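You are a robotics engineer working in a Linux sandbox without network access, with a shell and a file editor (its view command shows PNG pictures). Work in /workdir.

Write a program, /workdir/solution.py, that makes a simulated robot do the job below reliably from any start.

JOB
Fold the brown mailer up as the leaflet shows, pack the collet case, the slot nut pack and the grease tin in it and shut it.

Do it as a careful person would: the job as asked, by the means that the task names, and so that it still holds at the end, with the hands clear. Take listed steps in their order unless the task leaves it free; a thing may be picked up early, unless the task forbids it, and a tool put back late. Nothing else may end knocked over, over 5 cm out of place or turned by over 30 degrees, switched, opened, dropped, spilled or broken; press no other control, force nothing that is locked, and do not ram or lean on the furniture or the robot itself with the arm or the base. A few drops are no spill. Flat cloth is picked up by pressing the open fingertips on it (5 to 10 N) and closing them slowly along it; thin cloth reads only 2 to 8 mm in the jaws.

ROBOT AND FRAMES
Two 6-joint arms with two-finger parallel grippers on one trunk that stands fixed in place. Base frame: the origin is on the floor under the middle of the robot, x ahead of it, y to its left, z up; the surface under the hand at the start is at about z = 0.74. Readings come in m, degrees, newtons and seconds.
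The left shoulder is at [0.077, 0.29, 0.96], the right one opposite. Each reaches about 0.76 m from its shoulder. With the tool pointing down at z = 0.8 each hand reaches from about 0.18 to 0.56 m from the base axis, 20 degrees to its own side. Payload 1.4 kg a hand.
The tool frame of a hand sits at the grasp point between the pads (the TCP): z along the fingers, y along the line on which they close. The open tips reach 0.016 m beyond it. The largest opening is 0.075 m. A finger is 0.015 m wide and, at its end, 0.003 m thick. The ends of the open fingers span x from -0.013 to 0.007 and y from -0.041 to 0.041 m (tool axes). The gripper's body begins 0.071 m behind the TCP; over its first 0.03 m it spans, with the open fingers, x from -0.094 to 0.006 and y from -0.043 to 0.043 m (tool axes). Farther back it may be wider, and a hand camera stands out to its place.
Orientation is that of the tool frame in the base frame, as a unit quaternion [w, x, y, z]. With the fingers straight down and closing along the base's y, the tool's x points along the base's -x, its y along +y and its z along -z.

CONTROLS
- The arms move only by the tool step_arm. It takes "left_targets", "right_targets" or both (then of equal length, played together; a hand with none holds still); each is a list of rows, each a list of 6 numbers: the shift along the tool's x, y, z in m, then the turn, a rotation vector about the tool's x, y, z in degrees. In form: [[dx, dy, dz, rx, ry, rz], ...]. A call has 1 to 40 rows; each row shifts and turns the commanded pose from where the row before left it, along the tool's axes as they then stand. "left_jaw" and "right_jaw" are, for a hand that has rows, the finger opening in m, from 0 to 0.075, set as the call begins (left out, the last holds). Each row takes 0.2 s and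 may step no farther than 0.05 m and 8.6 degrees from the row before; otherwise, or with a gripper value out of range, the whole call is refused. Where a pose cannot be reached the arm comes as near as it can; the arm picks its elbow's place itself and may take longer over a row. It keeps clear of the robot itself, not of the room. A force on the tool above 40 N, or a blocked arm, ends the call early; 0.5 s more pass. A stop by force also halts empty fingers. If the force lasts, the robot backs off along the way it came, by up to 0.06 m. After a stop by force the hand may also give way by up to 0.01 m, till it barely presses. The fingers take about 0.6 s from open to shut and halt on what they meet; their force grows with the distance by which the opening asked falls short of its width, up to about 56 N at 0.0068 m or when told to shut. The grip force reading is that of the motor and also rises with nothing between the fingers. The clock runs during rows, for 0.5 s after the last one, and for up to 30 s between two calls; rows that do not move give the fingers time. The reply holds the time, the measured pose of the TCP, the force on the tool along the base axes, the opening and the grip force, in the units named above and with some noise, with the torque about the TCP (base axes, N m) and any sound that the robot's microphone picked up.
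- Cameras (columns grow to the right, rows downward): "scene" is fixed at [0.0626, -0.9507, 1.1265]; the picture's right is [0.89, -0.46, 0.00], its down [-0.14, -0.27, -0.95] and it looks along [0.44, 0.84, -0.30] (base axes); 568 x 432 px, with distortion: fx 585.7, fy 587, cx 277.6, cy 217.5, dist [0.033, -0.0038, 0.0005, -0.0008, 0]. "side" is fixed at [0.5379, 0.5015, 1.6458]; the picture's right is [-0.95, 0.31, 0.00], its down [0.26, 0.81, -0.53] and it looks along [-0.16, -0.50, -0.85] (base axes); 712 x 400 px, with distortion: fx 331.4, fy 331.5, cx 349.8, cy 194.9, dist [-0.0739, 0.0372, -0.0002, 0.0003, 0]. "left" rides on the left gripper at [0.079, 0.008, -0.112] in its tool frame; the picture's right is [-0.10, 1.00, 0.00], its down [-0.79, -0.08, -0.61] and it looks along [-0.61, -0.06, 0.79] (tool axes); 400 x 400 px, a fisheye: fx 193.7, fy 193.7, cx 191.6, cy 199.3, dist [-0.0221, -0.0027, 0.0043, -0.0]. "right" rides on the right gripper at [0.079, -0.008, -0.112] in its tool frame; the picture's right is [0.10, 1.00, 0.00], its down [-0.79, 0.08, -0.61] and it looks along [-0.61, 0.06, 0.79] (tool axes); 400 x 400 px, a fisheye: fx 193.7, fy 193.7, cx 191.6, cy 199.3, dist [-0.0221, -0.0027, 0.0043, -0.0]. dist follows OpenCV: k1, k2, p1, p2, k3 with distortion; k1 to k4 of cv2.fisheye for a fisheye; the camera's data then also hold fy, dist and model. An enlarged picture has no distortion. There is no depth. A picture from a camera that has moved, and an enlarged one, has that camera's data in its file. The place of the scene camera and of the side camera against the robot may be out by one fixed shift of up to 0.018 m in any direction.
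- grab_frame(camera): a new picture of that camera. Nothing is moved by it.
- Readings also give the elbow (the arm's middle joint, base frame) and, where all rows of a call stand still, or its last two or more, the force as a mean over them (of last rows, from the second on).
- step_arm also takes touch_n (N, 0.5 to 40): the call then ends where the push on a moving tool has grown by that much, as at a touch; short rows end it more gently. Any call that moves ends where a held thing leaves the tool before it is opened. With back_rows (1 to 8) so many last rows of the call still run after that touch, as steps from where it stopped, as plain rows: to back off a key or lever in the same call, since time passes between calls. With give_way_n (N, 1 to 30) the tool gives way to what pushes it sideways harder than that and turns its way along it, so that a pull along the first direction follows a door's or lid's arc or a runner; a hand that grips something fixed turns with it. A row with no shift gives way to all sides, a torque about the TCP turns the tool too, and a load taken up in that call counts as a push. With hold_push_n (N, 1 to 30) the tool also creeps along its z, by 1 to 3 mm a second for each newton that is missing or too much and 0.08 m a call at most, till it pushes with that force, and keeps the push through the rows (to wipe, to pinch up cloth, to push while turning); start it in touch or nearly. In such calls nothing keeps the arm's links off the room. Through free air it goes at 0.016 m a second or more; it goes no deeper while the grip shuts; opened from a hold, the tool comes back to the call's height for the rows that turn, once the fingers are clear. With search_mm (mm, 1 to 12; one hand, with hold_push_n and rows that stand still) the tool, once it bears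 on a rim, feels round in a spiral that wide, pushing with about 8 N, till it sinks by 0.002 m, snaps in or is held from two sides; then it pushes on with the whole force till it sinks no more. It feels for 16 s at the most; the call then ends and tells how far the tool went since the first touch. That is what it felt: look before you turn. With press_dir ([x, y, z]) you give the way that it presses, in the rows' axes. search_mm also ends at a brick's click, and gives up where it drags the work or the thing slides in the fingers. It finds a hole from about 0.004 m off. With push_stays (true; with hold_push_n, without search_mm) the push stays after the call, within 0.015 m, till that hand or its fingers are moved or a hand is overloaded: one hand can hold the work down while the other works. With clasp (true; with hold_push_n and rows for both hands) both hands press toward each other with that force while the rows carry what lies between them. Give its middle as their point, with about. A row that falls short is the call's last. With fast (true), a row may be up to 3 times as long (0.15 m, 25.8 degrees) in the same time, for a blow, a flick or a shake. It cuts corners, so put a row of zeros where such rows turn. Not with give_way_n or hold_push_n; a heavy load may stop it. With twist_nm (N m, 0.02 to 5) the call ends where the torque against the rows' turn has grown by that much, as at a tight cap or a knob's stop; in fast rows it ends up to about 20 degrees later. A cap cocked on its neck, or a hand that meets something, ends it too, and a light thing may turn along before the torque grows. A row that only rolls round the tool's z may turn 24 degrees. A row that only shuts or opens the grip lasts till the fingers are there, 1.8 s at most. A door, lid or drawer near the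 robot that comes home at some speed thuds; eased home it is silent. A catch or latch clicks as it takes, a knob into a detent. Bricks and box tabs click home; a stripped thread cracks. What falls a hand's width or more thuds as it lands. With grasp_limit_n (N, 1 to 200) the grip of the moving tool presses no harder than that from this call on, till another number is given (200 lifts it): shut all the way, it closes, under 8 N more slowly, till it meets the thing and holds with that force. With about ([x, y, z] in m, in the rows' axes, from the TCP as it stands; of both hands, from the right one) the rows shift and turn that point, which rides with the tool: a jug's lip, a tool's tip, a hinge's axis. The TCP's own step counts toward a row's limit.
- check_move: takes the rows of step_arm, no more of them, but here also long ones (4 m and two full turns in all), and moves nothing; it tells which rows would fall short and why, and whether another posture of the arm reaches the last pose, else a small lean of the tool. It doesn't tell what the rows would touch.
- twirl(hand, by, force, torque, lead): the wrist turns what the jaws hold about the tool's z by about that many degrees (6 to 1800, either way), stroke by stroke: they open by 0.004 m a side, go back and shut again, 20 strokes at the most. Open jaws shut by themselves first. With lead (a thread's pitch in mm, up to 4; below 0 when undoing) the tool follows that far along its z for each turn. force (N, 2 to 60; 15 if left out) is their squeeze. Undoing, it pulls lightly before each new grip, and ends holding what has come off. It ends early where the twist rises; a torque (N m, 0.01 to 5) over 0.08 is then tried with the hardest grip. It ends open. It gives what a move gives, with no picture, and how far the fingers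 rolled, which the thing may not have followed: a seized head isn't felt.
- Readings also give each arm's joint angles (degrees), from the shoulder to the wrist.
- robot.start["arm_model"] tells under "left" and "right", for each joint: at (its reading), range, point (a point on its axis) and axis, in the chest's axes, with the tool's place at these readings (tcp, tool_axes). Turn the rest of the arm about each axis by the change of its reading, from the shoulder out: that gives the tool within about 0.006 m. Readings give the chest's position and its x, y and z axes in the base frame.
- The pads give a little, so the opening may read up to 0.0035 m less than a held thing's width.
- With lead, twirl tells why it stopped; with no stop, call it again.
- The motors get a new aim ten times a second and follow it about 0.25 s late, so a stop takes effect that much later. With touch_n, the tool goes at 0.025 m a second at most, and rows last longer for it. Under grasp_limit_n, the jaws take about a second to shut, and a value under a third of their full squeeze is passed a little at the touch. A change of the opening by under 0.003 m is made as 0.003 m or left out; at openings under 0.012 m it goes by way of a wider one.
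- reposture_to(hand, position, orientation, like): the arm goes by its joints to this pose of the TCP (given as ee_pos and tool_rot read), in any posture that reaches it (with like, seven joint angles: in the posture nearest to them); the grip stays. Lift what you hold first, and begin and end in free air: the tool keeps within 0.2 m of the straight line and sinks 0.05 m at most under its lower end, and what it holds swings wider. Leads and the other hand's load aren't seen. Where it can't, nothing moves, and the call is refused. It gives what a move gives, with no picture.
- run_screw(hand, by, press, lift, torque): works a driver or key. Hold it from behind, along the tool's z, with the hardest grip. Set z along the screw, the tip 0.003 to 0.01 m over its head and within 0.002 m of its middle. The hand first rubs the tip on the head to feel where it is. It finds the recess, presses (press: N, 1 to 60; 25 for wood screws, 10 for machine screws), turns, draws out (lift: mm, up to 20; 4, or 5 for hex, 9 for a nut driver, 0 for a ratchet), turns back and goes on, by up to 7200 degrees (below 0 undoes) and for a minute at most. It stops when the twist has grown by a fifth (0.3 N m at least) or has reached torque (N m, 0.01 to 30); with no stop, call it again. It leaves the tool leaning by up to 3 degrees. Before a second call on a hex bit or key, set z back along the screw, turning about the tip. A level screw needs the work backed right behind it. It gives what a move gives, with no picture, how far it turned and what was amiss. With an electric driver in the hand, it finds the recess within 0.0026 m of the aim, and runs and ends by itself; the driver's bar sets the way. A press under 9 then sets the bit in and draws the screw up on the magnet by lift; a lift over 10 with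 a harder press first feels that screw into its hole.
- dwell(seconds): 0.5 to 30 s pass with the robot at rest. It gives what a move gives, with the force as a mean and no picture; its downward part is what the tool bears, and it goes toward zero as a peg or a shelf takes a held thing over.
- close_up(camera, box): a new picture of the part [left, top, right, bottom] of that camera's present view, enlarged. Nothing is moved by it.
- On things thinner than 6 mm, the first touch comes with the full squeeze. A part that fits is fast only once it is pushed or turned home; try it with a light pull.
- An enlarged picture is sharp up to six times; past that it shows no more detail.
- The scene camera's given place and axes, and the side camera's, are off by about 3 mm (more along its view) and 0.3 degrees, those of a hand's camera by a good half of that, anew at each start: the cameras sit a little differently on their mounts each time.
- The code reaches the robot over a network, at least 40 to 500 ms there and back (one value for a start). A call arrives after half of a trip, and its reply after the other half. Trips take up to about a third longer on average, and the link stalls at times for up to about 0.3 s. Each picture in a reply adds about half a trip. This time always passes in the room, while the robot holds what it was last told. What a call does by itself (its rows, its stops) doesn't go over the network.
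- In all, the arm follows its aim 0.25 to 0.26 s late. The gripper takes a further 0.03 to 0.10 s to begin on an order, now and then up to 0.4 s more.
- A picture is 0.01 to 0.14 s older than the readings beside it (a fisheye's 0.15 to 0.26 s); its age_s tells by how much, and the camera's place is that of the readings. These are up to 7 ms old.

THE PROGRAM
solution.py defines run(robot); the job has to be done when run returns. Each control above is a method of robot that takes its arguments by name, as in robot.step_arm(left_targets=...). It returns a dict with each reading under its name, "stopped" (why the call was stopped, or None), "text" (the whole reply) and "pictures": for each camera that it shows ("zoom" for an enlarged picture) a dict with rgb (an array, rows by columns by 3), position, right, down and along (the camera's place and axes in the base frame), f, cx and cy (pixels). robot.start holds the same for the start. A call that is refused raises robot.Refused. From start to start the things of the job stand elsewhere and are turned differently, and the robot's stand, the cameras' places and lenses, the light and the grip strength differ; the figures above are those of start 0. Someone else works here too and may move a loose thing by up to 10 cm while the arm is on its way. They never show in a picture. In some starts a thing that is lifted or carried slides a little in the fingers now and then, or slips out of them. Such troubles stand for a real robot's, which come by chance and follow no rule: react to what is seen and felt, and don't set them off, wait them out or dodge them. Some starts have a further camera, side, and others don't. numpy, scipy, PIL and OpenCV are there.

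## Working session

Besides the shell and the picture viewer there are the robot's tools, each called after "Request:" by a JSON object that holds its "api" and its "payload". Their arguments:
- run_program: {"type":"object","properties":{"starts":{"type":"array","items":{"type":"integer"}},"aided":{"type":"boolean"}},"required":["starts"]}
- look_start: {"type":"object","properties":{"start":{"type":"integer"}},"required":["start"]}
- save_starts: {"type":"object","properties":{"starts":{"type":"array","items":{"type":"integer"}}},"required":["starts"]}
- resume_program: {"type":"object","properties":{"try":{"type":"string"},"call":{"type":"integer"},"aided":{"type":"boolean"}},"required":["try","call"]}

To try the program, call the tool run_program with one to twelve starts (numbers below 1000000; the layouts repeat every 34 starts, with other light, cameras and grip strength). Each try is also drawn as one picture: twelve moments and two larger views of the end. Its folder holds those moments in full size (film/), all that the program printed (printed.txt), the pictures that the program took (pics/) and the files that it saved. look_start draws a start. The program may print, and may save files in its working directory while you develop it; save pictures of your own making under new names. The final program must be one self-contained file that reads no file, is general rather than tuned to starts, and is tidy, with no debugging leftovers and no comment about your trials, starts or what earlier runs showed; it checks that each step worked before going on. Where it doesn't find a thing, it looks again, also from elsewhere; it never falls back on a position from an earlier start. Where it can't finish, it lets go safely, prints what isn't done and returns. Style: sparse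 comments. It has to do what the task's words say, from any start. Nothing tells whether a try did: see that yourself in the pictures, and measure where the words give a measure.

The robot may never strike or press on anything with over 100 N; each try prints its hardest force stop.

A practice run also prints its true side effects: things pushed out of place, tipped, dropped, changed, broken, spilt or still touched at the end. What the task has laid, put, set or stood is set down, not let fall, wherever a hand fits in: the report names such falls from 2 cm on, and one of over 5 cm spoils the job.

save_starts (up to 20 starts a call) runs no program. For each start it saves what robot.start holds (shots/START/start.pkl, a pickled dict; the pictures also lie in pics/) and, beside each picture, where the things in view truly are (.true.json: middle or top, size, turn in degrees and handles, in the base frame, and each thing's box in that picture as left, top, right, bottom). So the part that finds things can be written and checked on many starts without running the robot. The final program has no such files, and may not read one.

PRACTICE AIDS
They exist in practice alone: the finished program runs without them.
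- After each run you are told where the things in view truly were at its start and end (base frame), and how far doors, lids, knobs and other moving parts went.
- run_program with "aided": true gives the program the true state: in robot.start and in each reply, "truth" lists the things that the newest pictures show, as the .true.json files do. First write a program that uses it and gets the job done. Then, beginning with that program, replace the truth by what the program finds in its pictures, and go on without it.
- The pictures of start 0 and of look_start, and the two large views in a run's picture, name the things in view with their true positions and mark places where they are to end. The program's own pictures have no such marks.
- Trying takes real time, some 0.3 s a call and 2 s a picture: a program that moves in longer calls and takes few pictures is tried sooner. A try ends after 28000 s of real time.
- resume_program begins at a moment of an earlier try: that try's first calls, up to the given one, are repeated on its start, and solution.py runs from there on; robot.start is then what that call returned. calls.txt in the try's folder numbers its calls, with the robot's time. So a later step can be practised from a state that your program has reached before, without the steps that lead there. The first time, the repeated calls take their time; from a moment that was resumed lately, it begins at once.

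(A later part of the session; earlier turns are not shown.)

Request:
{"api": "run_program", "payload": {"starts": [1,8,23], "aided": true}}

```text
start 1: the program ran to its end; ended at 625 s after 244 calls; force stops 0; side effects: mailer right side is still touched; mailer right inner is still touched; mailer left side is still touched; mailer left inner is still touched; picture: runs/074_start1/film.png
truly, at the start (base frame, m): brown mailer middle [0.347, -0.02, 0.741], turned -66.0 degrees; collet case middle [0.295, -0.468, 0.75], turned 141.0 degrees; brown mailer inside top [0.351, -0.019, 0.743], turned -66.0 degrees; slot nut pack middle [0.256, -0.348, 0.751], turned 100.0 degrees; grease tin middle [0.246, 0.261, 0.749], turned -39.0 degrees; brown mailer left front ear middle [0.229, 0.051, 0.741], turned to -0.0 degrees (shut 90.0, open 0.0); brown mailer left outer wall middle [0.298, 0.089, 0.741], turned to -0.0 degrees (shut 90.0, open 0.0); brown mailer left wall top middle [0.286, 0.117, 0.741], turned to 0.0 degrees (shut 90.0, open 0.0); brown mailer front wall middle [0.274, -0.053, 0.741], turned to 0.0 degrees (shut 90.0, open 0.0); brown mailer left inner wall middle [0.274, 0.143, 0.741], turned to 0.0 degrees (shut 90.0, open 0.0); brown mailer left back ear middle [0.373, 0.115, 0.741], turned to 0.0 degrees (shut 90.0, open 0.0); brown mailer right front ear middle [0.321, -0.156, 0.741], turned to -0.0 degrees (shut 90.0, open 0.0); brown mailer back wall middle [0.421, 0.012, 0.741], turned to -0.0 degrees (shut 90.0, open 0.0); brown mailer right inner wall middle [0.42, -0.184, 0.741], turned to 0.0 degrees (shut 90.0, open 0.0); brown mailer right wall top middle [0.408, -0.157, 0.741], turned to 0.0 degrees (shut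 90.0, open 0.0); brown mailer right outer wall middle [0.396, -0.13, 0.741], turned to -0.0 degrees (shut 90.0, open 0.0)
truly, at the end (base frame, m): brown mailer middle [0.35, 0.022, 0.741], turned -90.0 degrees; collet case middle [0.295, -0.468, 0.75], turned 141.0 degrees; brown mailer inside top [0.354, 0.022, 0.743], turned -90.0 degrees; slot nut pack middle [0.256, -0.348, 0.751], turned 100.0 degrees; grease tin middle [0.246, 0.261, 0.749], turned -39.0 degrees; brown mailer left inner wall middle [0.349, 0.109, 0.769], turned to 98.8 degrees (shut 90.0, open 0.0); brown mailer left outer wall middle [0.349, 0.116, 0.768], turned to 89.6 degrees (shut 90.0, open 0.0); brown mailer right outer wall middle [0.351, -0.071, 0.768], turned to 90.3 degrees (shut 90.0, open 0.0); brown mailer right inner wall middle [0.35, -0.064, 0.769], turned to 99.5 degrees (shut 90.0, open 0.0); brown mailer right front ear middle [0.319, -0.068, 0.767], turned to 89.8 degrees (shut 90.0, open 0.0); brown mailer left front ear middle [0.318, 0.112, 0.767], turned to 89.5 degrees (shut 90.0, open 0.0); brown mailer left wall top middle [0.349, 0.112, 0.795], turned to 81.6 degrees (shut 90.0, open 0.0); brown mailer right wall top middle [0.35, -0.067, 0.795], turned to 81.0 degrees (shut 90.0, open 0.0); brown mailer left back ear middle [0.38, 0.113, 0.767], turned to 89.5 degrees (shut 90.0, open 0.0); brown mailer right back ear middle [0.381, -0.067, 0.767], turned to 89.7 degrees (shut 90.0, open 0.0); brown mailer front wall middle [0.295, 0.022, 0.768], turned to 88.7 degrees (shut 90.0, open 0.0)
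truly, parts that move: brown mailer left front ear turns from 90 (shut) to 0 (open) degrees: -0 at the start, -4.5 to 142.6 on the way, 89.5 at the end; brown mailer left outer wall turns from 90 (shut) to 0 (open) degrees: -0 at the start, -0 to 90.4 on the way, 89.6 at the end; brown mailer left wall top turns from 90 (shut) to 0 (open) degrees: 0 at the start, -0.1 to 98.2 on the way, 81.6 at the end; brown mailer front wall turns from 90 (shut) to 0 (open) degrees: 0 at the start, 0 to 139.6 on the way, 88.7 at the end; brown mailer left inner wall turns from 90 (shut) to 0 (open) degrees: 0 at the start, -0.1 to 107.5 on the way, 98.8 at the end; brown mailer left back ear turns from 90 (shut) to 0 (open) degrees: 0 at the start, -4.9 to 137.8 on the way, 89.5 at the end; brown mailer right front ear turns from 90 (shut) to 0 (open) degrees: -0 at the start, -10.2 to 143.6 on the way, 89.8 at the end; brown mailer back wall turns from 90 (shut) to 0 (open) degrees: -0 at the start, -0 to 89.2 on the way, 88.8 at the end
  [243] text: left hand short: row 8 (row 8: the arm would meet the robot's body; short by 0.011 m and 2.0 degrees) / heard: click, click
  [244] text: left hand short: row 8 (row 8: the arm would meet the robot's body; short by 0.014 m and 2.0 degrees)
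too many stops

start 8: the program ran to its end; ended at 600 s after 268 calls; force stops 2, the hardest at 40 N; side effects: none; picture: runs/074_start8/film.png
truly, at the start (base frame, m): brown mailer middle [0.318, 0.165, 0.741], turned 171.0 degrees; collet case middle [0.482, 0.022, 0.75], turned -100.0 degrees; brown mailer inside top [0.318, 0.161, 0.743], turned 171.0 degrees; slot nut pack middle [0.362, -0.258, 0.751], turned 118.0 degrees; grease tin middle [0.405, 0.39, 0.749], turned -63.0 degrees; brown mailer front wall middle [0.33, 0.244, 0.741], turned to 0.0 degrees (shut 90.0, open 0.0); brown mailer lid middle [0.294, 0.007, 0.741], turned to -0.0 degrees (shut 90.0, open 0.0); brown mailer tuck flap middle [0.282, -0.067, 0.741], turned to -0.0 degrees (shut 90.0, open 0.0); brown mailer right lid wing middle [0.194, 0.022, 0.741], turned to 0.0 degrees (shut 90.0, open 0.0); brown mailer right front ear middle [0.218, 0.261, 0.741], turned to -0.0 degrees (shut 90.0, open 0.0); brown mailer back wall middle [0.306, 0.085, 0.741], turned to -0.0 degrees (shut 90.0, open 0.0); brown mailer left lid wing middle [0.394, -0.009, 0.741], turned to 0.0 degrees (shut 90.0, open 0.0); brown mailer right outer wall middle [0.2, 0.183, 0.741], turned to -0.0 degrees (shut 90.0, open 0.0); brown mailer left front ear middle [0.442, 0.226, 0.741], turned to -0.0 degrees (shut 90.0, open 0.0); brown mailer right back ear middle [0.194, 0.104, 0.741], turned to 0.0 degrees (shut 90.0, open 0.0); brown mailer right wall top middle [0.17, 0.188, 0.741], turned to -0.0 degrees (shut 90.0, open 0.0)
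truly, at the end (base frame, m): brown mailer middle [0.37, -0.044, 0.742], turned -85.0 degrees; collet case middle [0.237, -0.267, 0.75], turned -110.0 degrees; brown mailer inside top [0.374, -0.044, 0.743], turned -85.0 degrees; slot nut pack middle [0.358, -0.285, 0.751], turned 113.0 degrees; grease tin middle [0.405, 0.39, 0.749], turned -63.0 degrees; brown mailer back wall middle [0.45, -0.037, 0.742], turned to 0.0 degrees (shut 90.0, open 0.0); brown mailer front wall middle [0.311, -0.049, 0.767], turned to 78.7 degrees (shut 90.0, open 0.0); brown mailer left front ear middle [0.322, 0.055, 0.77], turned to 57.8 degrees (shut 90.0, open 0.0); brown mailer left outer wall middle [0.359, 0.076, 0.742], turned to 0.0 degrees (shut 90.0, open 0.0); brown mailer left wall top middle [0.357, 0.105, 0.742], turned to -0.0 degrees (shut 90.0, open 0.0); brown mailer left back ear middle [0.439, 0.076, 0.742], turned to 1.0 degrees (shut 90.0, open 0.0); brown mailer left inner wall middle [0.354, 0.135, 0.742], turned to -0.0 degrees (shut 90.0, open 0.0); brown mailer right outer wall middle [0.38, -0.163, 0.742], turned to 0.1 degrees (shut 90.0, open 0.0); brown mailer right back ear middle [0.459, -0.15, 0.742], turned to 0.5 degrees (shut 90.0, open 0.0); brown mailer right front ear middle [0.32, -0.162, 0.766], turned to -1.2 degrees (shut 90.0, open 0.0); brown mailer lid middle [0.529, -0.03, 0.742], turned to 0.0 degrees (shut 90.0, open 0.0)
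truly, parts that move: brown mailer front wall turns from 90 (shut) to 0 (open) degrees: 0 at the start, 0 to 134.7 on the way, 78.7 at the end; brown mailer lid turns from 90 (shut) to 0 (open) degrees: -0 at the start, -0 to 0.3 on the way, 0 at the end; brown mailer tuck flap turns from 90 (shut) to 0 (open) degrees: -0 at the start, -0.1 to -0 on the way, -0.1 at the end; brown mailer right lid wing turns from 90 (shut) to 0 (open) degrees: 0 at the start, 0 to 1.3 on the way, 1.2 at the end; brown mailer right front ear turns from 90 (shut) to 0 (open) degrees: -0 at the start, -1.6 to 0.6 on the way, -1.2 at the end; brown mailer back wall turns from 90 (shut) to 0 (open) degrees: -0 at the start, -0.1 to 9.4 on the way, 0 at the end; brown mailer left lid wing turns from 90 (shut) to 0 (open) degrees: 0 at the start, 0 to 1.3 on the way, 0 at the end; brown mailer right outer wall turns from 90 (shut) to 0 (open) degrees: -0 at the start, -0 to 1.3 on the way, 0.1 at the end
[265] press (57, 20) at [-33 -26  37] F [1 1 0] w0.0 | 370,-44 y-85.0 t0 
FAILED Trouble('the tabs of a side wall do not go into their slots') [('fold_sides', 1397), ('roll_side', 1355), ('lock_side', 1330)]
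[268]  | 370,-44 y-85.0 t0

start 23: the program ran to its end; ended at 134 s after 71 calls; force stops 0; side effects: none; picture: runs/074_start23/film.png
truly, at the start (base frame, m): brown mailer middle [0.562, 0.044, 0.741], turned 112.0 degrees; collet case middle [0.43, -0.187, 0.75], turned 170.0 degrees; brown mailer inside top [0.558, 0.043, 0.743], turned 112.0 degrees; slot nut pack middle [0.442, -0.283, 0.751], turned 119.0 degrees; grease tin middle [0.354, 0.423, 0.749], turned 92.0 degrees; brown mailer tuck flap middle [0.344, -0.044, 0.741], turned to -0.0 degrees (shut 90.0, open 0.0); brown mailer left lid wing middle [0.451, -0.11, 0.741], turned to 0.0 degrees (shut 90.0, open 0.0); brown mailer lid middle [0.414, -0.015, 0.741], turned to -0.0 degrees (shut 90.0, open 0.0); brown mailer right lid wing middle [0.375, 0.078, 0.741], turned to 0.0 degrees (shut 90.0, open 0.0); brown mailer right back ear middle [0.446, 0.12, 0.741], turned to 0.0 degrees (shut 90.0, open 0.0); brown mailer left back ear middle [0.531, -0.09, 0.741], turned to 0.0 degrees (shut 90.0, open 0.0); brown mailer back wall middle [0.487, 0.014, 0.741], turned to -0.0 degrees (shut 90.0, open 0.0); brown mailer right inner wall middle [0.495, 0.21, 0.741], turned to 0.0 degrees (shut 90.0, open 0.0); brown mailer right wall top middle [0.506, 0.183, 0.741], turned to 0.0 degrees (shut 90.0, open 0.0); brown mailer right outer wall middle [0.517, 0.156, 0.741], turned to -0.0 degrees (shut 90.0, open 0.0); brown mailer left outer wall middle [0.607, -0.067, 0.741], turned to -0.0 degrees (shut 90.0, open 0.0)
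truly, at the end (base frame, m): brown mailer middle [0.516, 0.016, 0.742], turned 124.0 degrees; collet case middle [0.36, -0.395, 0.75], turned 179.0 degrees; brown mailer inside top [0.513, 0.013, 0.743], turned 124.0 degrees; slot nut pack middle [0.442, -0.283, 0.751], turned 119.0 degrees; grease tin middle [0.354, 0.423, 0.749], turned 92.0 degrees; brown mailer left lid wing middle [0.441, -0.158, 0.742], turned to 0.0 degrees (shut 90.0, open 0.0); brown mailer right inner wall middle [0.416, 0.164, 0.742], turned to 0.0 degrees (shut 90.0, open 0.0); brown mailer right wall top middle [0.432, 0.139, 0.742], turned to -0.0 degrees (shut 90.0, open 0.0); brown mailer left back ear middle [0.515, -0.123, 0.742], turned to 0.0 degrees (shut 90.0, open 0.0); brown mailer right front ear middle [0.518, 0.154, 0.742], turned to 0.0 degrees (shut 90.0, open 0.0); brown mailer right outer wall middle [0.449, 0.115, 0.742], turned to 0.0 degrees (shut 90.0, open 0.0); brown mailer lid middle [0.385, -0.074, 0.742], turned to 0.0 degrees (shut 90.0, open 0.0); brown mailer tuck flap middle [0.322, -0.117, 0.742], turned to 0.0 degrees (shut 90.0, open 0.0); brown mailer back wall middle [0.45, -0.03, 0.741], turned to 0.0 degrees (shut 90.0, open 0.0); brown mailer right back ear middle [0.387, 0.065, 0.742], turned to 0.0 degrees (shut 90.0, open 0.0); brown mailer left outer wall middle [0.584, -0.084, 0.742], turned to 0.0 degrees (shut 90.0, open 0.0)
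truly, parts that move: brown mailer tuck flap turns from 90 (shut) to 0 (open) degrees: -0 at the start, -0 to -0 on the way, 0 at the end; brown mailer left lid wing turns from 90 (shut) to 0 (open) degrees: 0 at the start, 0 to 0 on the way, 0 at the end; brown mailer lid turns from 90 (shut) to 0 (open) degrees: -0 at the start, -0 to -0 on the way, 0 at the end; brown mailer right lid wing turns from 90 (shut) to 0 (open) degrees: 0 at the start, 0 to 0 on the way, 0 at the end; brown mailer right back ear turns from 90 (shut) to 0 (open) degrees: 0 at the start, 0 to 0 on the way, 0 at the end; brown mailer left back ear turns from 90 (shut) to 0 (open) degrees: 0 at the start, 0 to 0 on the way, 0 at the end; brown mailer back wall turns from 90 (shut) to 0 (open) degrees: -0 at the start, -0 to -0 on the way, 0 at the end; brown mailer right inner wall turns from 90 (shut) to 0 (open) degrees: 0 at the start, 0 to 0 on the way, 0 at the end
[65] drag [[128, -96], [-104, 197]] [26, 14] [557.2  50.9 112.8] -> [454.   75.6 178.3] | 516,16 y124.2 t0 
FAILED Trouble('the mailer does not look as it should') [('arrange', 1123), ('g', 1622), ('inspect', 858)]
[71]  | 516,16 y124.1 t0
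```

```bash
cd /workdir && ls && wc -l src/*.py dev/*.py
```

```text
__pycache__
dev
pics
runs
shots
solution.py
src
start0
tmp
   140 src/a_geom.py
    49 src/b_model.py
   212 src/c_robot.py
   315 src/d_vision.py
   142 src/e_job.py
   268 src/f_move.py
   278 src/g_fold.py
    41 src/h_pack.py
    88 src/i_close.py
   122 dev/aid.py
    20 dev/cam.py
    50 dev/dry.py
    18 dev/e1.py
    31 dev/e2.py
    27 dev/e3.py
    17 dev/e4.py
     7 dev/ed.py
   112 dev/geo.py
   109 dev/lib0.py
    54 dev/model.py
    13 dev/mont.py
    13 dev/v.py
     7 dev/x1.py
     6 dev/x2.py
    16 dev/x3.py
     1 dev/x4.py
  2156 total
```

```bash
cd /workdir && cat src/a_geom.py src/b_model.py
```

```text
"""Fold the roll-end mailer, pack the three things in it and shut it.

Lengths are in mm and angles in degrees; world z is 0 on the table top.
"""
import re

import cv2
import numpy as np
from scipy.ndimage import map_coordinates
from scipy.optimize import least_squares
from scipy.spatial.transform import Rotation

A = np.array
TABLE = A([0, 0, 740.])
UP = A([0, 0, 1.])


class Trouble(Exception):
    """A step cannot be finished."""


# ---------------------------------------------------------------- geometry
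def sin(a):
    return np.sin(np.radians(a))


def cos(a):
    return np.cos(np.radians(a))


def unit(v):
    return A(v, float) / np.linalg.norm(v)


def wrap(a):
    return (a + 180) % 360 - 180


def rot(v):
    return cv2.Rodrigues(np.radians(A(v, float)))[0]


def rotvec(R):
    return np.degrees(Rotation.from_matrix(R).as_rotvec())


def Rx(a):
    return rot([a, 0, 0])


def Ry(a):
    return rot([0, a, 0])


def Rz(a):
    return rot([0, 0, a])


def aim(z, x):
    """Tool orientation with the fingers along z and the camera toward x."""
    z = unit(z)
    x = unit(x - z * np.dot(x, z))
    return np.c_[x, np.cross(z, x), z]


# ---------------------------------------------------------------- arm kinematics
LEFT, RIGHT = 1, -1
DOWN = np.diag([-1., 1, -1])
FLANGE = A([[0, 0, 1.], [0, 1, 0], [-1, 0, 0]])
WRIST = A([44, 0, 166.5])
LOW = A([-148, -88, 2, -88, 2, -118.])
HIGH = A([173, 118, 175, 88, 178, 118.])
STIFFNESS = A([80, 80, 80, 10, 10, 10.]) * 1000 * np.pi / 180


def forward(side, q):
    """Tool place and orientation, and a point and the axis of each joint."""
    p = A([60, 300 * side, 220.])
    points, axes = [p], [-side * UP]
    R = Rz(-side * q[0])
    for link, bend in (((20, 0, 0), q[1]), ((0, 0, 264), q[2] - 90), ((245, 0, 60), q[3])):
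        p = p + R @ link
        points.append(p)
        axes.append(R[:, 1])
        R = R @ Ry(bend)
    p = p + R[:, 0] * 74
    axes.append(side * R[:, 2])
    R = R @ Rz(side * (q[4] - 90))
    axes.append(-side * R[:, 0])
    R = R @ Rx(-side * q[5]) @ FLANGE
    return p + R @ WRIST, R, A(points + [p, p]), A(axes)


def inverse(side, p, R):
    """Joint angles for a tool pose; out of reach, the third is below its range."""
    w = p - R @ WRIST - [60, 300 * side, 220]
    turn = np.degrees(np.arctan2(w[1], w[0]))
    M = Rz(-turn) @ R @ FLANGE.T
    pitch = np.arctan2(-M[2, 0], M[0, 0])
    r, z = np.hypot(w[0], w[1]) - 20 - 74 * np.cos(pitch), w[2] + 74 * np.sin(pitch)
    upper, lower = 264, np.hypot(245, 60)
    c = (r * r + z * z - upper ** 2 - lower ** 2) / (2 * upper * lower)
    elbow = np.arccos(np.clip(c, -1, 1))
    q2 = np.arctan2(r, z) - np.arctan2(lower * np.sin(elbow), upper + lower * np.cos(elbow))
    q3 = elbow + np.arctan2(60, 245)
    q = np.degrees([0, q2, q3, pitch - q2 - q3 + np.pi / 2, np.pi / 2 + side * np.arcsin(np.clip(M[1, 0], -1, 1)),
                    -side * np.arctan2(-M[1, 2], M[1, 1])])
    q[0] = -side * turn
    if c > 1:
        q[2] = -100 * (c - 1)
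    return q


def leeway(q):
    """Degrees left to the nearest joint limit or to the stretched arm."""
    return min((q - LOW).min(), (HIGH - q).min(), q[2] - 24)


def hull(side, q, jaw):
    """Centres and radii of spheres that cover the fingers, the gripper, its camera and the wrist."""
    p, R, points, axes = forward(side, q)
    half = A([(0, jaw / 2, 10, 8), (-18, jaw / 2 + 4, -8, 10), (-45, jaw / 2 + 5, -26, 12), (-82, 34, -62, 22), (-10, 32, -70, 18)])
    hand = np.vstack([half, half * (1, -1, 1, 1), (81, 8 * side, -122, 26), (-44, 0, -125, 36)])
    wrist = points[4], points[4] + side * axes[4] * 80, points[3], (2 * points[3] + points[2]) / 3
    return np.vstack([p + hand[:, :3] @ R.T, wrist]), np.r_[hand[:, 3], 42, 38, 48, 36]


def lean(toward, tilt, camera):
    """Fingers down, the wrist tilted toward one compass angle and the camera turned toward another."""
    return rot(tilt * A([-sin(toward), cos(toward), 0])) @ Rz(camera + 180) @ DOWN


def askew(outward, tilt, camera, dip):
    """Jaws along a compass direction and tilted that way, then dipped toward the camera."""
    return rot(dip * A([-sin(camera), cos(camera), 0])) @ lean(outward, tilt, camera)


def fingertip(R, way, jaw):
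    """Lower corner of the pad of that finger which lies toward `way`."""
    return A([6, np.sign(R[:, 1] @ way) * jaw / 2, 16])


# ---------------------------------------------------------------- the mailer
# Its frame: u along the length, v toward the lid, z up. L is the end with u < 0.
def _mirror(outline):
    return [(-u, v) for u, v in outline[::-1]]


def _both(outline):
    return outline + _mirror(outline)


def _panels():
    ear = [(90, 57), (136.5, 57), (140, 60.5), (140, 88.5), (115.5, 102.6), (90, 105)]
    wing = [(82, 108.5), (95, 111), (104, 118), (114, 131), (125.8, 154), (125.8, 189), (82, 204.5)]
    panels = {
        'base': (None, (0, 0), (0, 1), _both([(93.2, -54), (93.2, 54)])),
        'front': ('base', (0, -54), (0, -1), _both([(90, -106.6), (90, -54)])),
        'back': ('base', (0, 54), (0, 1), _both([(90, 54), (90, 107.1)])),
        'lid': ('back', (0, 107.1), (0, 1), _both([(82, 107.1), (82, 211.7)])),
        'tuck': ('lid', (0, 211.7), (0, 1), _both([(77.3, 211.7), (77.3, 240), (74, 248), (68, 254.5), (56, 257.3)]))}
    for end, s in (('L', -1), ('R', 1)):
        for name, parent, crease, outline in (
                ('front ear', 'front', 90, [(u, -v) for u, v in ear[::-1]]),
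                ('back ear', 'back', 90, ear),
                ('wing', 'lid', 82, wing),
                ('outer', 'base', 93.2, [(93.2, -55.3), (146.3, -55.3), (146.3, 55.3), (93.2, 55.3)]),
                ('top', 'outer' + end, 146.3, [(146.3, -52), (153.1, -51.6), (153.1, 51.6), (146.3, 52)]),
                ('inner', 'top' + end, 153.1, [(153.1, -51.6), (204.2, -48.3), (204.2, 48.3), (153.1, 51.6)])):
            panels[name + end] = parent, (crease * s, 0), (s, 0), outline if s > 0 else _mirror(outline)
    return panels


# name: parent, point on the crease, way from the crease to the free edge, outline
PANELS = _panels()
NAMES = list(PANELS)
CREASES = NAMES[1:]
HALF = 1.5


def panel_frames(angles):
    """Rotation and shift that take each panel's flat (u, v, 0) into the mailer's frame."""
    frames = {'base': (np.eye(3), UP * HALF)}
    for name in CREASES:
        parent, (u, v), (du, dv), _ = PANELS[name]
        R, t = frames[parent]
        turn, p = rot(A([dv, -du, 0]) * angles.get(name, 0.)), A([u, v, 0.])
        frames[name] = R @ turn, t + R @ (p - turn @ p)
    return frames
```

```bash
cd /workdir && cat src/c_robot.py src/e_job.py
```

```text
# ---------------------------------------------------------------- the arms
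BACKLASH = A([.16, .04, 0, .03, .08, .03])
SAG = A([0, .04, .085, .34, .3, 0]) * 9.8e-3
BENCH = A([380, 0, 0.])
TIP = A([0, 0, 16.])
NO_FORCE = np.zeros(3)


def true_pose(side, q, way, fix):
    """Where the tool is at joint readings q; fix holds the offsets of the joints and of the base."""
    p, R, points, axes = forward(side, q)
    weight = np.zeros(6)
    for centre, kg, last in (((points[1] + points[2]) / 2, 1.5, 2), ((points[2] + points[3]) / 2, 1., 3),
                             (points[4], .8, 4), (p - R @ [30, 0, 90], .6, 6)):
        lever = centre - points[:last]
        weight[:last] += kg * (axes[:last, 1] * lever[:, 0] - axes[:last, 0] * lever[:, 1])
    p, R = forward(side, q + fix[:6] + SAG * weight - BACKLASH * way)[:2]
    tilt = rot(fix[9:12])
    return BENCH + tilt @ (p - BENCH) + fix[6:9], tilt @ R


class Arm:
    """One arm: its calibration, its joint friction and the pose last commanded."""

    def __init__(self, name, side, reading):
        self.name, self.side = name, side
        self.fix = np.zeros(18)
        self.lag = {1: A([.22, .55, .55, .3, .55, .43]), -1: A([.22, 1.05, .3, .65, .38, .5])}
        self.way = np.zeros(6)
        self.read(reading)
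        (p, R), picture = self.shown, reading['pictures'][name]
        self.mount = R.T @ (A(picture['position']) * 1000 - TABLE - p), R.T @ np.c_[picture['right'], picture['down'], picture['along']]
        self.jaw, self.adrift = self.width, False
        self.reset()

    def read(self, reading):
        w, x, y, z = reading[self.name + '_tool_rot']
        self.shown = A(reading[self.name + '_ee_pos']) * 1000 - TABLE, Rotation.from_quat([x, y, z, w]).as_matrix()
        self.q = inverse(self.side, *self.shown)
        self.width = reading[self.name + '_width'] * 1000
        self.force = A(reading.get(self.name + '_mean force', reading[self.name + '_wrist_force']))

    def reset(self):
        self.sent, self.goal, self.trim = self.shown, self.q, np.zeros(6)
        self.push = NO_FORCE

    def pose(self, q=None):
        return true_pose(self.side, self.q if q is None else q, self.way, self.fix)

    def point(self, at=TIP):
        p, R = self.pose()
        return p + R @ at

    def solve(self, p, R):
        """Joint readings at which the tool truly has this pose."""
        pa, Ra = p, R
        for _ in range(3):
            q = inverse(self.side, pa, Ra)
            pt, Rt = self.pose(q)
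            pa, Ra = pa + p - pt, R @ Rt.T @ Ra
        return inverse(self.side, pa, Ra)

    def row(self, q, at=TIP, push=NO_FORCE):
        """Command that brings the joints to q against their friction, while the tool point pushes."""
        step = q - self.goal
        turned = (abs(step) > .06) & (np.sign(step) != self.way)
        self.way = np.where(turned, np.sign(step), self.way)
        self.trim = np.where(turned, 0, self.trim)
        self.goal, self.push = q, push
        p, R, points, axes = forward(self.side, q)
        load = np.cross(axes, p + R @ at - points) @ push / STIFFNESS
        lead = np.where(self.way > 0, self.lag[1], self.lag[-1]) * self.way
        return forward(self.side, np.clip(q + load + lead + self.trim, LOW - 1, HIGH + 1))[:2]

    def learn_lag(self):
        """After a move through free air, see how far each joint trails its command."""
        behind = (inverse(self.side, *self.sent) - self.q) * self.way
        for way, lag in self.lag.items():
            lag += np.where(self.way == way, np.clip(behind - lag, -.6, .6) * .25, 0)


class Pose:
    """The tool point `at` (tool axes) at `place` with orientation R, pushing with `push` newtons."""

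    def __init__(self, place, R, at=TIP, push=NO_FORCE):
        self.place, self.R, self.at, self.push = A(place, float), R, A(at, float), A(push, float)

    def tool(self):
        return self.place - self.R @ self.at, self.R


class Rig:
    """Both arms, moved along true world poses."""

    def __init__(self, robot):
        self.robot = robot
        self.left, self.right = Arm('left', LEFT, robot.start), Arm('right', RIGHT, robot.start)
        self.arms = self.left, self.right
        self.reading = robot.start
        self.clicks = 0

    def call(self, control, **arguments):
        reply = getattr(self.robot, control)(**arguments)
        if 'left_ee_pos' in reply:
            self.reading = reply
            self.clicks += sum(line.count('click') for line in reply['text'].split('\n') if 'heard' in line)
            for arm in self.arms:
                arm.read(reply)
        return reply

    def send(self, poses, jaws=None, **options):
        """Play lists of commanded poses, one list for each arm; False if the robot stopped short."""
        poses = {arm: list(seq) for arm, seq in poses.items()}
        count = max(map(len, poses.values()))
        rows, path = {arm: [] for arm in poses}, {arm: [arm.sent] for arm in poses}
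        for i in range(count):
            steps = {arm: (path[arm][-1], seq[min(i, len(seq) - 1)]) for arm, seq in poses.items()}
            n = max(1 + int(max(np.linalg.norm(p - p0) / 48, np.linalg.norm(rotvec(R0.T @ R)) / 8.3))
                    for (p0, R0), (p, R) in steps.values())
            for arm, ((p0, R0), (p, R)) in steps.items():
                turn = rotvec(R0.T @ R) / n
                for k in range(1, n + 1):
                    rows[arm].append(np.r_[path[arm][-1][1].T @ (p - p0) / n / 1000, turn].tolist())
                    path[arm].append((p0 + (p - p0) * k / n, R0 @ rot(turn * k)))
        for arm, jaw in (jaws or {}).items():
            arm.jaw = float(np.clip(jaw, 0, 75))
            options[arm.name + '_jaw'] = arm.jaw / 1000
        for first in range(0, max(map(len, rows.values())), 40):
            targets = {arm.name + '_targets': seq[first:first + 40] for arm, seq in rows.items()}
            reply = self.call('step_arm', **targets, **options)
            short = re.search(r'out of reach.*?row (\d+)', reply['text'])
            if reply['stopped'] or short:
                for arm in poses:
                    arm.reset()
                    arm.adrift = True
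                    if not reply['stopped']:
                        arm.sent = path[arm][first + int(short[1]) - 1]
                return False
        for arm in poses:
            arm.sent = path[arm][-1]
        return True

    def lines(self, paths, speed=100, jaws=None, rest=1, **options):
        """Straight lines through each arm's waypoints, in step, at `speed` mm a second."""
        rows = {arm: [] for arm in paths}
        last = {arm: (*arm.pose(arm.goal), arm.push) for arm in paths}
        for goals in zip(*paths.values()):
            legs, n = {}, 1
            for arm, goal in zip(paths, goals):
                p0, R0, push0 = last[arm]
                start, turn = p0 + R0 @ goal.at, rotvec(R0.T @ goal.R)
                legs[arm], last[arm] = (goal, start, R0, turn, push0), (*goal.tool(), goal.push)
                n = max(n, 1 + int(max(np.linalg.norm(goal.place - start) / (speed * .2),
                                       np.linalg.norm(turn) / min(6, 2 + speed / 25),
                                       np.linalg.norm(goal.push - push0) / (.8 + .25 * np.linalg.norm(push0)))))
            for arm, (goal, start, R0, turn, push0) in legs.items():
                for s in np.arange(1, n + 1) / n:
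                    R = R0 @ rot(turn * s)
                    q = arm.solve(start + (goal.place - start) * s - R @ goal.at, R)
                    if min((q - LOW).min(), (HIGH - q).min()) < -4:
                        raise Trouble(f'the {arm.name} arm cannot reach')
                    rows[arm].append(arm.row(q, goal.at, push0 + (goal.push - push0) * s))
        return self.send({arm: seq + seq[-1:] * rest for arm, seq in rows.items()}, jaws, **options)

    def move(self, arm, *waypoints, jaw=None, **options):
        return self.lines({arm: waypoints}, jaws=None if jaw is None else {arm: jaw}, **options)

    def swing(self, goals, jaws=None, rest=1):
        """Joint-wise move through free air to one pose for each arm."""
        poses = {}
        for arm, goal in goals.items():
            self.resync(arm)
            q0, (p, R) = arm.goal, goal.tool()
            q1 = arm.solve(p, R)
            n = 1 + int(max(abs(q1 - q0).max() / 7, np.linalg.norm(p - arm.pose(q0)[0]) / 35))
            rows = [arm.row(q0 + (q1 - q0) * s) for s in np.arange(1, n + 1) / n]
            poses[arm] = rows + rows[-1:] * rest
        return self.send(poses, jaws)

    def resync(self, arm):
        """After a stop the robot's command is only roughly known: set it outright, in free air."""
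        if arm.adrift:
            p, R = arm.shown
            x, y, z, w = Rotation.from_matrix(R).as_quat()
            try:
                reply = self.call('reposture_to', hand=arm.name, position=((p + TABLE + UP * 8) / 1000).tolist(),
                                  orientation=[w, x, y, z], like=np.insert(arm.q, 2, 0).tolist())
            except self.robot.Refused:
                return
            arm.reset()
            if not reply['stopped']:
                arm.sent, arm.adrift = (p + UP * 8, R), False

    def settle(self, arm, within=1.):
        """Take out what joint friction has left of the error, in free air."""
        for _ in range(3):
            goal = arm.goal
            error = goal - arm.q
            if np.linalg.norm(arm.pose(goal)[0] - arm.pose()[0]) < within or abs(error).max() > 3:
                return
            short = np.sign(error) == arm.way
            arm.trim = arm.trim + np.where(short, error, 0)
            arm.goal = np.where(short | (abs(error) < .12), goal, arm.q)
            self.send({arm: [arm.row(goal)] * 2})

    def grip(self, arm, jaw, rows=4, **options):
        return self.send({arm: [arm.sent] * rows}, {arm: jaw}, **options)

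    def wait(self, seconds):
        self.call('dwell', seconds=seconds)


# ---------------------------------------------------------------- the job: where things are, and looking at them
# Poses near the mailer are written for the left hand in the mailer's frame and mirrored for the right.
CORNER = A([6, 0, 16.])
ALONG = A([1, 0, 0.])
MIDDLE = A([0, 45, 0.])
END = {LEFT: 'L', RIGHT: 'R'}
SIGHTS = ((180, 30, -90, 380), (-90, 25, -90, 360), (225, 45, 300, 340), (170, 55, 250, 330), (180, 50, 180, 330),
          (150, 40, 170, 330), (200, 12, 200, 290), (-90, 35, 180, 340), (-20, 20, -90, 280), (200, 25, 320, 300))


def flat(x, y, yaw):
    return np.r_[x, y, yaw, np.zeros(len(CREASES))]


class Job:
    def __init__(self, robot):
        self.rig = Rig(robot)
        self.arms = self.left, self.right = self.rig.arms
        self.views = [View(arm, robot.start['pictures'][arm.name]) for arm in self.arms]
        self.things = [Thing('collet case', 'blue', (64, 42, 20), (49, -3), -10), Thing('slot nut pack', 'white', (56, 38, 22), (-51, -5), 10),
                       Thing('grease tin', 'red', (44, 44, 19), (-2, -12), 0)]
        self.bench = None
        self.locate(flat(380, 0, -90))

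    def locate(self, state):
        self.state, self.centre, self.axes = np.r_[state[:2], wrap(state[2]), state[3:]], A([*state[:2], 0]), Rz(state[2])
        self.angles = dict(zip(CREASES, state[3:]))
        points = rims(state)[0]
        self.raised = points[points[:, 2] > 10]

    def other(self, arm):
        return self.right if arm is self.left else self.left

    def at(self, arm, place, R, at=TIP, push=NO_FORCE):
        axes, hand = self.axes * [arm.side, 1, 1], A([1, arm.side, 1])
        return Pose(self.centre + axes @ place, axes @ R * hand, at * hand, axes @ push)

    def local(self, arm, at=TIP):
        return (arm.point(at * A([1, arm.side, 1])) - self.centre) @ self.axes * [arm.side, 1, 1]

    def on_panel(self, arm, name, angles, place, R, at=TIP, push=NO_FORCE, upright=False):
        """A pose given in the flat frame of a panel; an upright hand does not turn with the panel."""
        turn, shift = panel_frames(angles)[name]
        return self.at(arm, turn @ place + shift, R if upright else turn @ R, at, turn @ push)

    def shift(self, arm, *steps, **options):
        """Let off any push, then move the hand on by these steps without turning it."""
        p, R = arm.pose(arm.goal)
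        places = p + R @ TIP + np.cumsum([(0, 0, 0), *steps], 0) * [arm.side, 1, 1] @ self.axes.T
        return self.rig.move(arm, *(Pose(place, R) for place in places), **options)

    def room(self, arm, q, jaw=75, floor=-20, things=()):
        """Least distance of the hand from the room, the robot's mounting plate, raised panels and things."""
        centres, radii = hull(arm.side, q, jaw)
        x, _, z = centres.T
        plate = np.hypot(np.maximum(x - 150, 0), np.maximum(abs(z - 130) - 35, 0))
        gap = np.minimum.reduce([self.bench.room(centres), np.r_[plate[:-4], 4 * [999]], z - floor])
        for points in (self.raised, *(thing.points() for thing in things)):
            if len(points):
                gap = np.minimum(gap, np.linalg.norm(centres[:, None] - points, axis=2).min(1))
        return (gap - radii).min()

    def ease(self, arm, pose, **more):
        """How freely the arm takes a pose: its room in mm, or twice its leeway in degrees if that is less."""
        q = inverse(arm.side, *pose.tool())
        q = q - arm.fix[:6]
        return 2 * leeway(q) if leeway(q) < 0 else min(2 * leeway(q), self.room(arm, q + arm.fix[:6], **more))

    def rest(self, arm):
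        return Pose((300, 330 * arm.side, 205), lean(180, 0, 180))

    def travel(self, goals, jaws=None, rest=1):
        """Swing through free air, by way of a higher pose or the rest pose where the direct way is not free."""
        def lack(arm, *poses):
            joints = [arm.goal + arm.fix[:6], *(inverse(arm.side, *pose.tool()) for pose in poses)]
            rooms = [self.room(arm, q, floor=25) for a, b in zip(joints, joints[1:]) for q in np.linspace(a, b, 9)]
            return max(0, min(rooms[0] - 3, rooms[-1] - 3, 20) - min(rooms), *(-leeway(q) - 4 for q in joints[1:-1]))

        for arm, goal in goals.items():
            p, R = arm.pose(arm.goal)
            up, over, home = Pose(p + UP * 50, R, np.zeros(3)), Pose(goal.place + UP * 50, goal.R, goal.at), self.rest(arm)
            ways = (), (up,), (over,), (up, over), (home,), (up, home), (home, over), (up, home, over)
            way = next((way for way in ways if not lack(arm, *way, goal)), None)
            for pose in min(ways, key=lambda way: lack(arm, *way, goal)) if way is None else way:
                self.rig.swing({arm: pose})
        return self.rig.swing(goals, jaws, rest)

    def look(self, arm):
        return View(arm, self.rig.call('grab_frame', camera=arm.name)['pictures'][arm.name])

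    def sight(self, arm, target, toward, tilt, camera, distance):
        """A pose from which the hand's camera sees the target above its fingers."""
        R = Rz(-90) * [arm.side, 1, 1] @ lean(toward, tilt, camera) * [1, arm.side, 1]
        return Pose(target, R, arm.mount[0] + A([-.39, 0, .92]) * distance)

    def survey(self):
        """Find the bench, the mailer and the things, and calibrate both arms on the flat mailer."""
        self.bench, state = Bench(self.views), find_flat_mailer(self.views)
        target = np.clip(A([*state[:2], 0]) + Rz(state[2]) @ MIDDLE, (330, -50, 0), (430, 120, 0))
        self.travel({arm: self.rest(arm) for arm in self.arms}, {arm: 75 for arm in self.arms})
        views = []
        for arm in self.arms:
            for sight in SIGHTS:
                poses = (self.sight(arm, target + step, *sight) for step in ((0, 0, 0), (-40, 0, 0), (40, 0, 0), (0, 60, 0), (-40, 60, 0), (-80, 30, 0)))
                pose = next((pose for pose in poses if self.ease(arm, pose, floor=40) > 18 and self.clear_of_leaflet(arm, pose)), None)
                if pose and self.travel({arm: pose}, rest=2):
                    arm.learn_lag()
                    views.append(self.look(arm))
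            self.travel({arm: self.rest(arm)})
        self.views += views
        good = calibrate(self.views, state)
        if min(sum(view.arm is arm for view in good) for arm in self.arms) < 4:
            raise Trouble('the flat mailer is not seen well enough to calibrate the arms')
        self.locate(state)
        self.bench = Bench(self.views)

    def clear_of_leaflet(self, arm, pose):
        centres, radii = hull(arm.side, inverse(arm.side, *pose.tool()), 75)
        return (self.bench.room(centres) - radii).min() > 50

    def inspect(self, changed=None, arms=None):
        """Look from both sides and fit the mailer; `changed` gives the expected angle and its spread for creases just worked."""
        before, guess, spread = self.state, self.state.copy(), np.r_[8, 8, 4, np.full(len(CREASES), 2.)]
        for name, (angle, doubt) in (changed or {}).items():
            guess[3 + CREASES.index(name)], spread[3 + CREASES.index(name)] = angle, doubt
        self.locate(guess)
        middle = np.clip(self.centre + self.axes @ MIDDLE, (370, -60, 0), (450, 140, 0))
        for nearer in (0, 50):
            poses = {}
            for arm in arms or self.arms:
                R = askew(90 * arm.side, 30, 180, 8)
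                choice = [Pose(middle + (x - nearer, arm.side * 205, 190), R) for x in (25, 0, -25, -50)]
                poses[arm] = max(choice, key=lambda pose: min(self.ease(arm, pose), 20))
            self.travel(poses, {arm: 75 for arm in poses}, rest=2)
            self.views = [self.look(arm) for arm in poses]
            for wide in (1, 6):
                state, wrong = fit_mailer(self.views, guess, spread * np.r_[wide, wide, wide, np.ones(len(CREASES))], before)
                if wrong < .03:
                    return self.locate(state)
        raise Trouble('the mailer does not look as it should')
```

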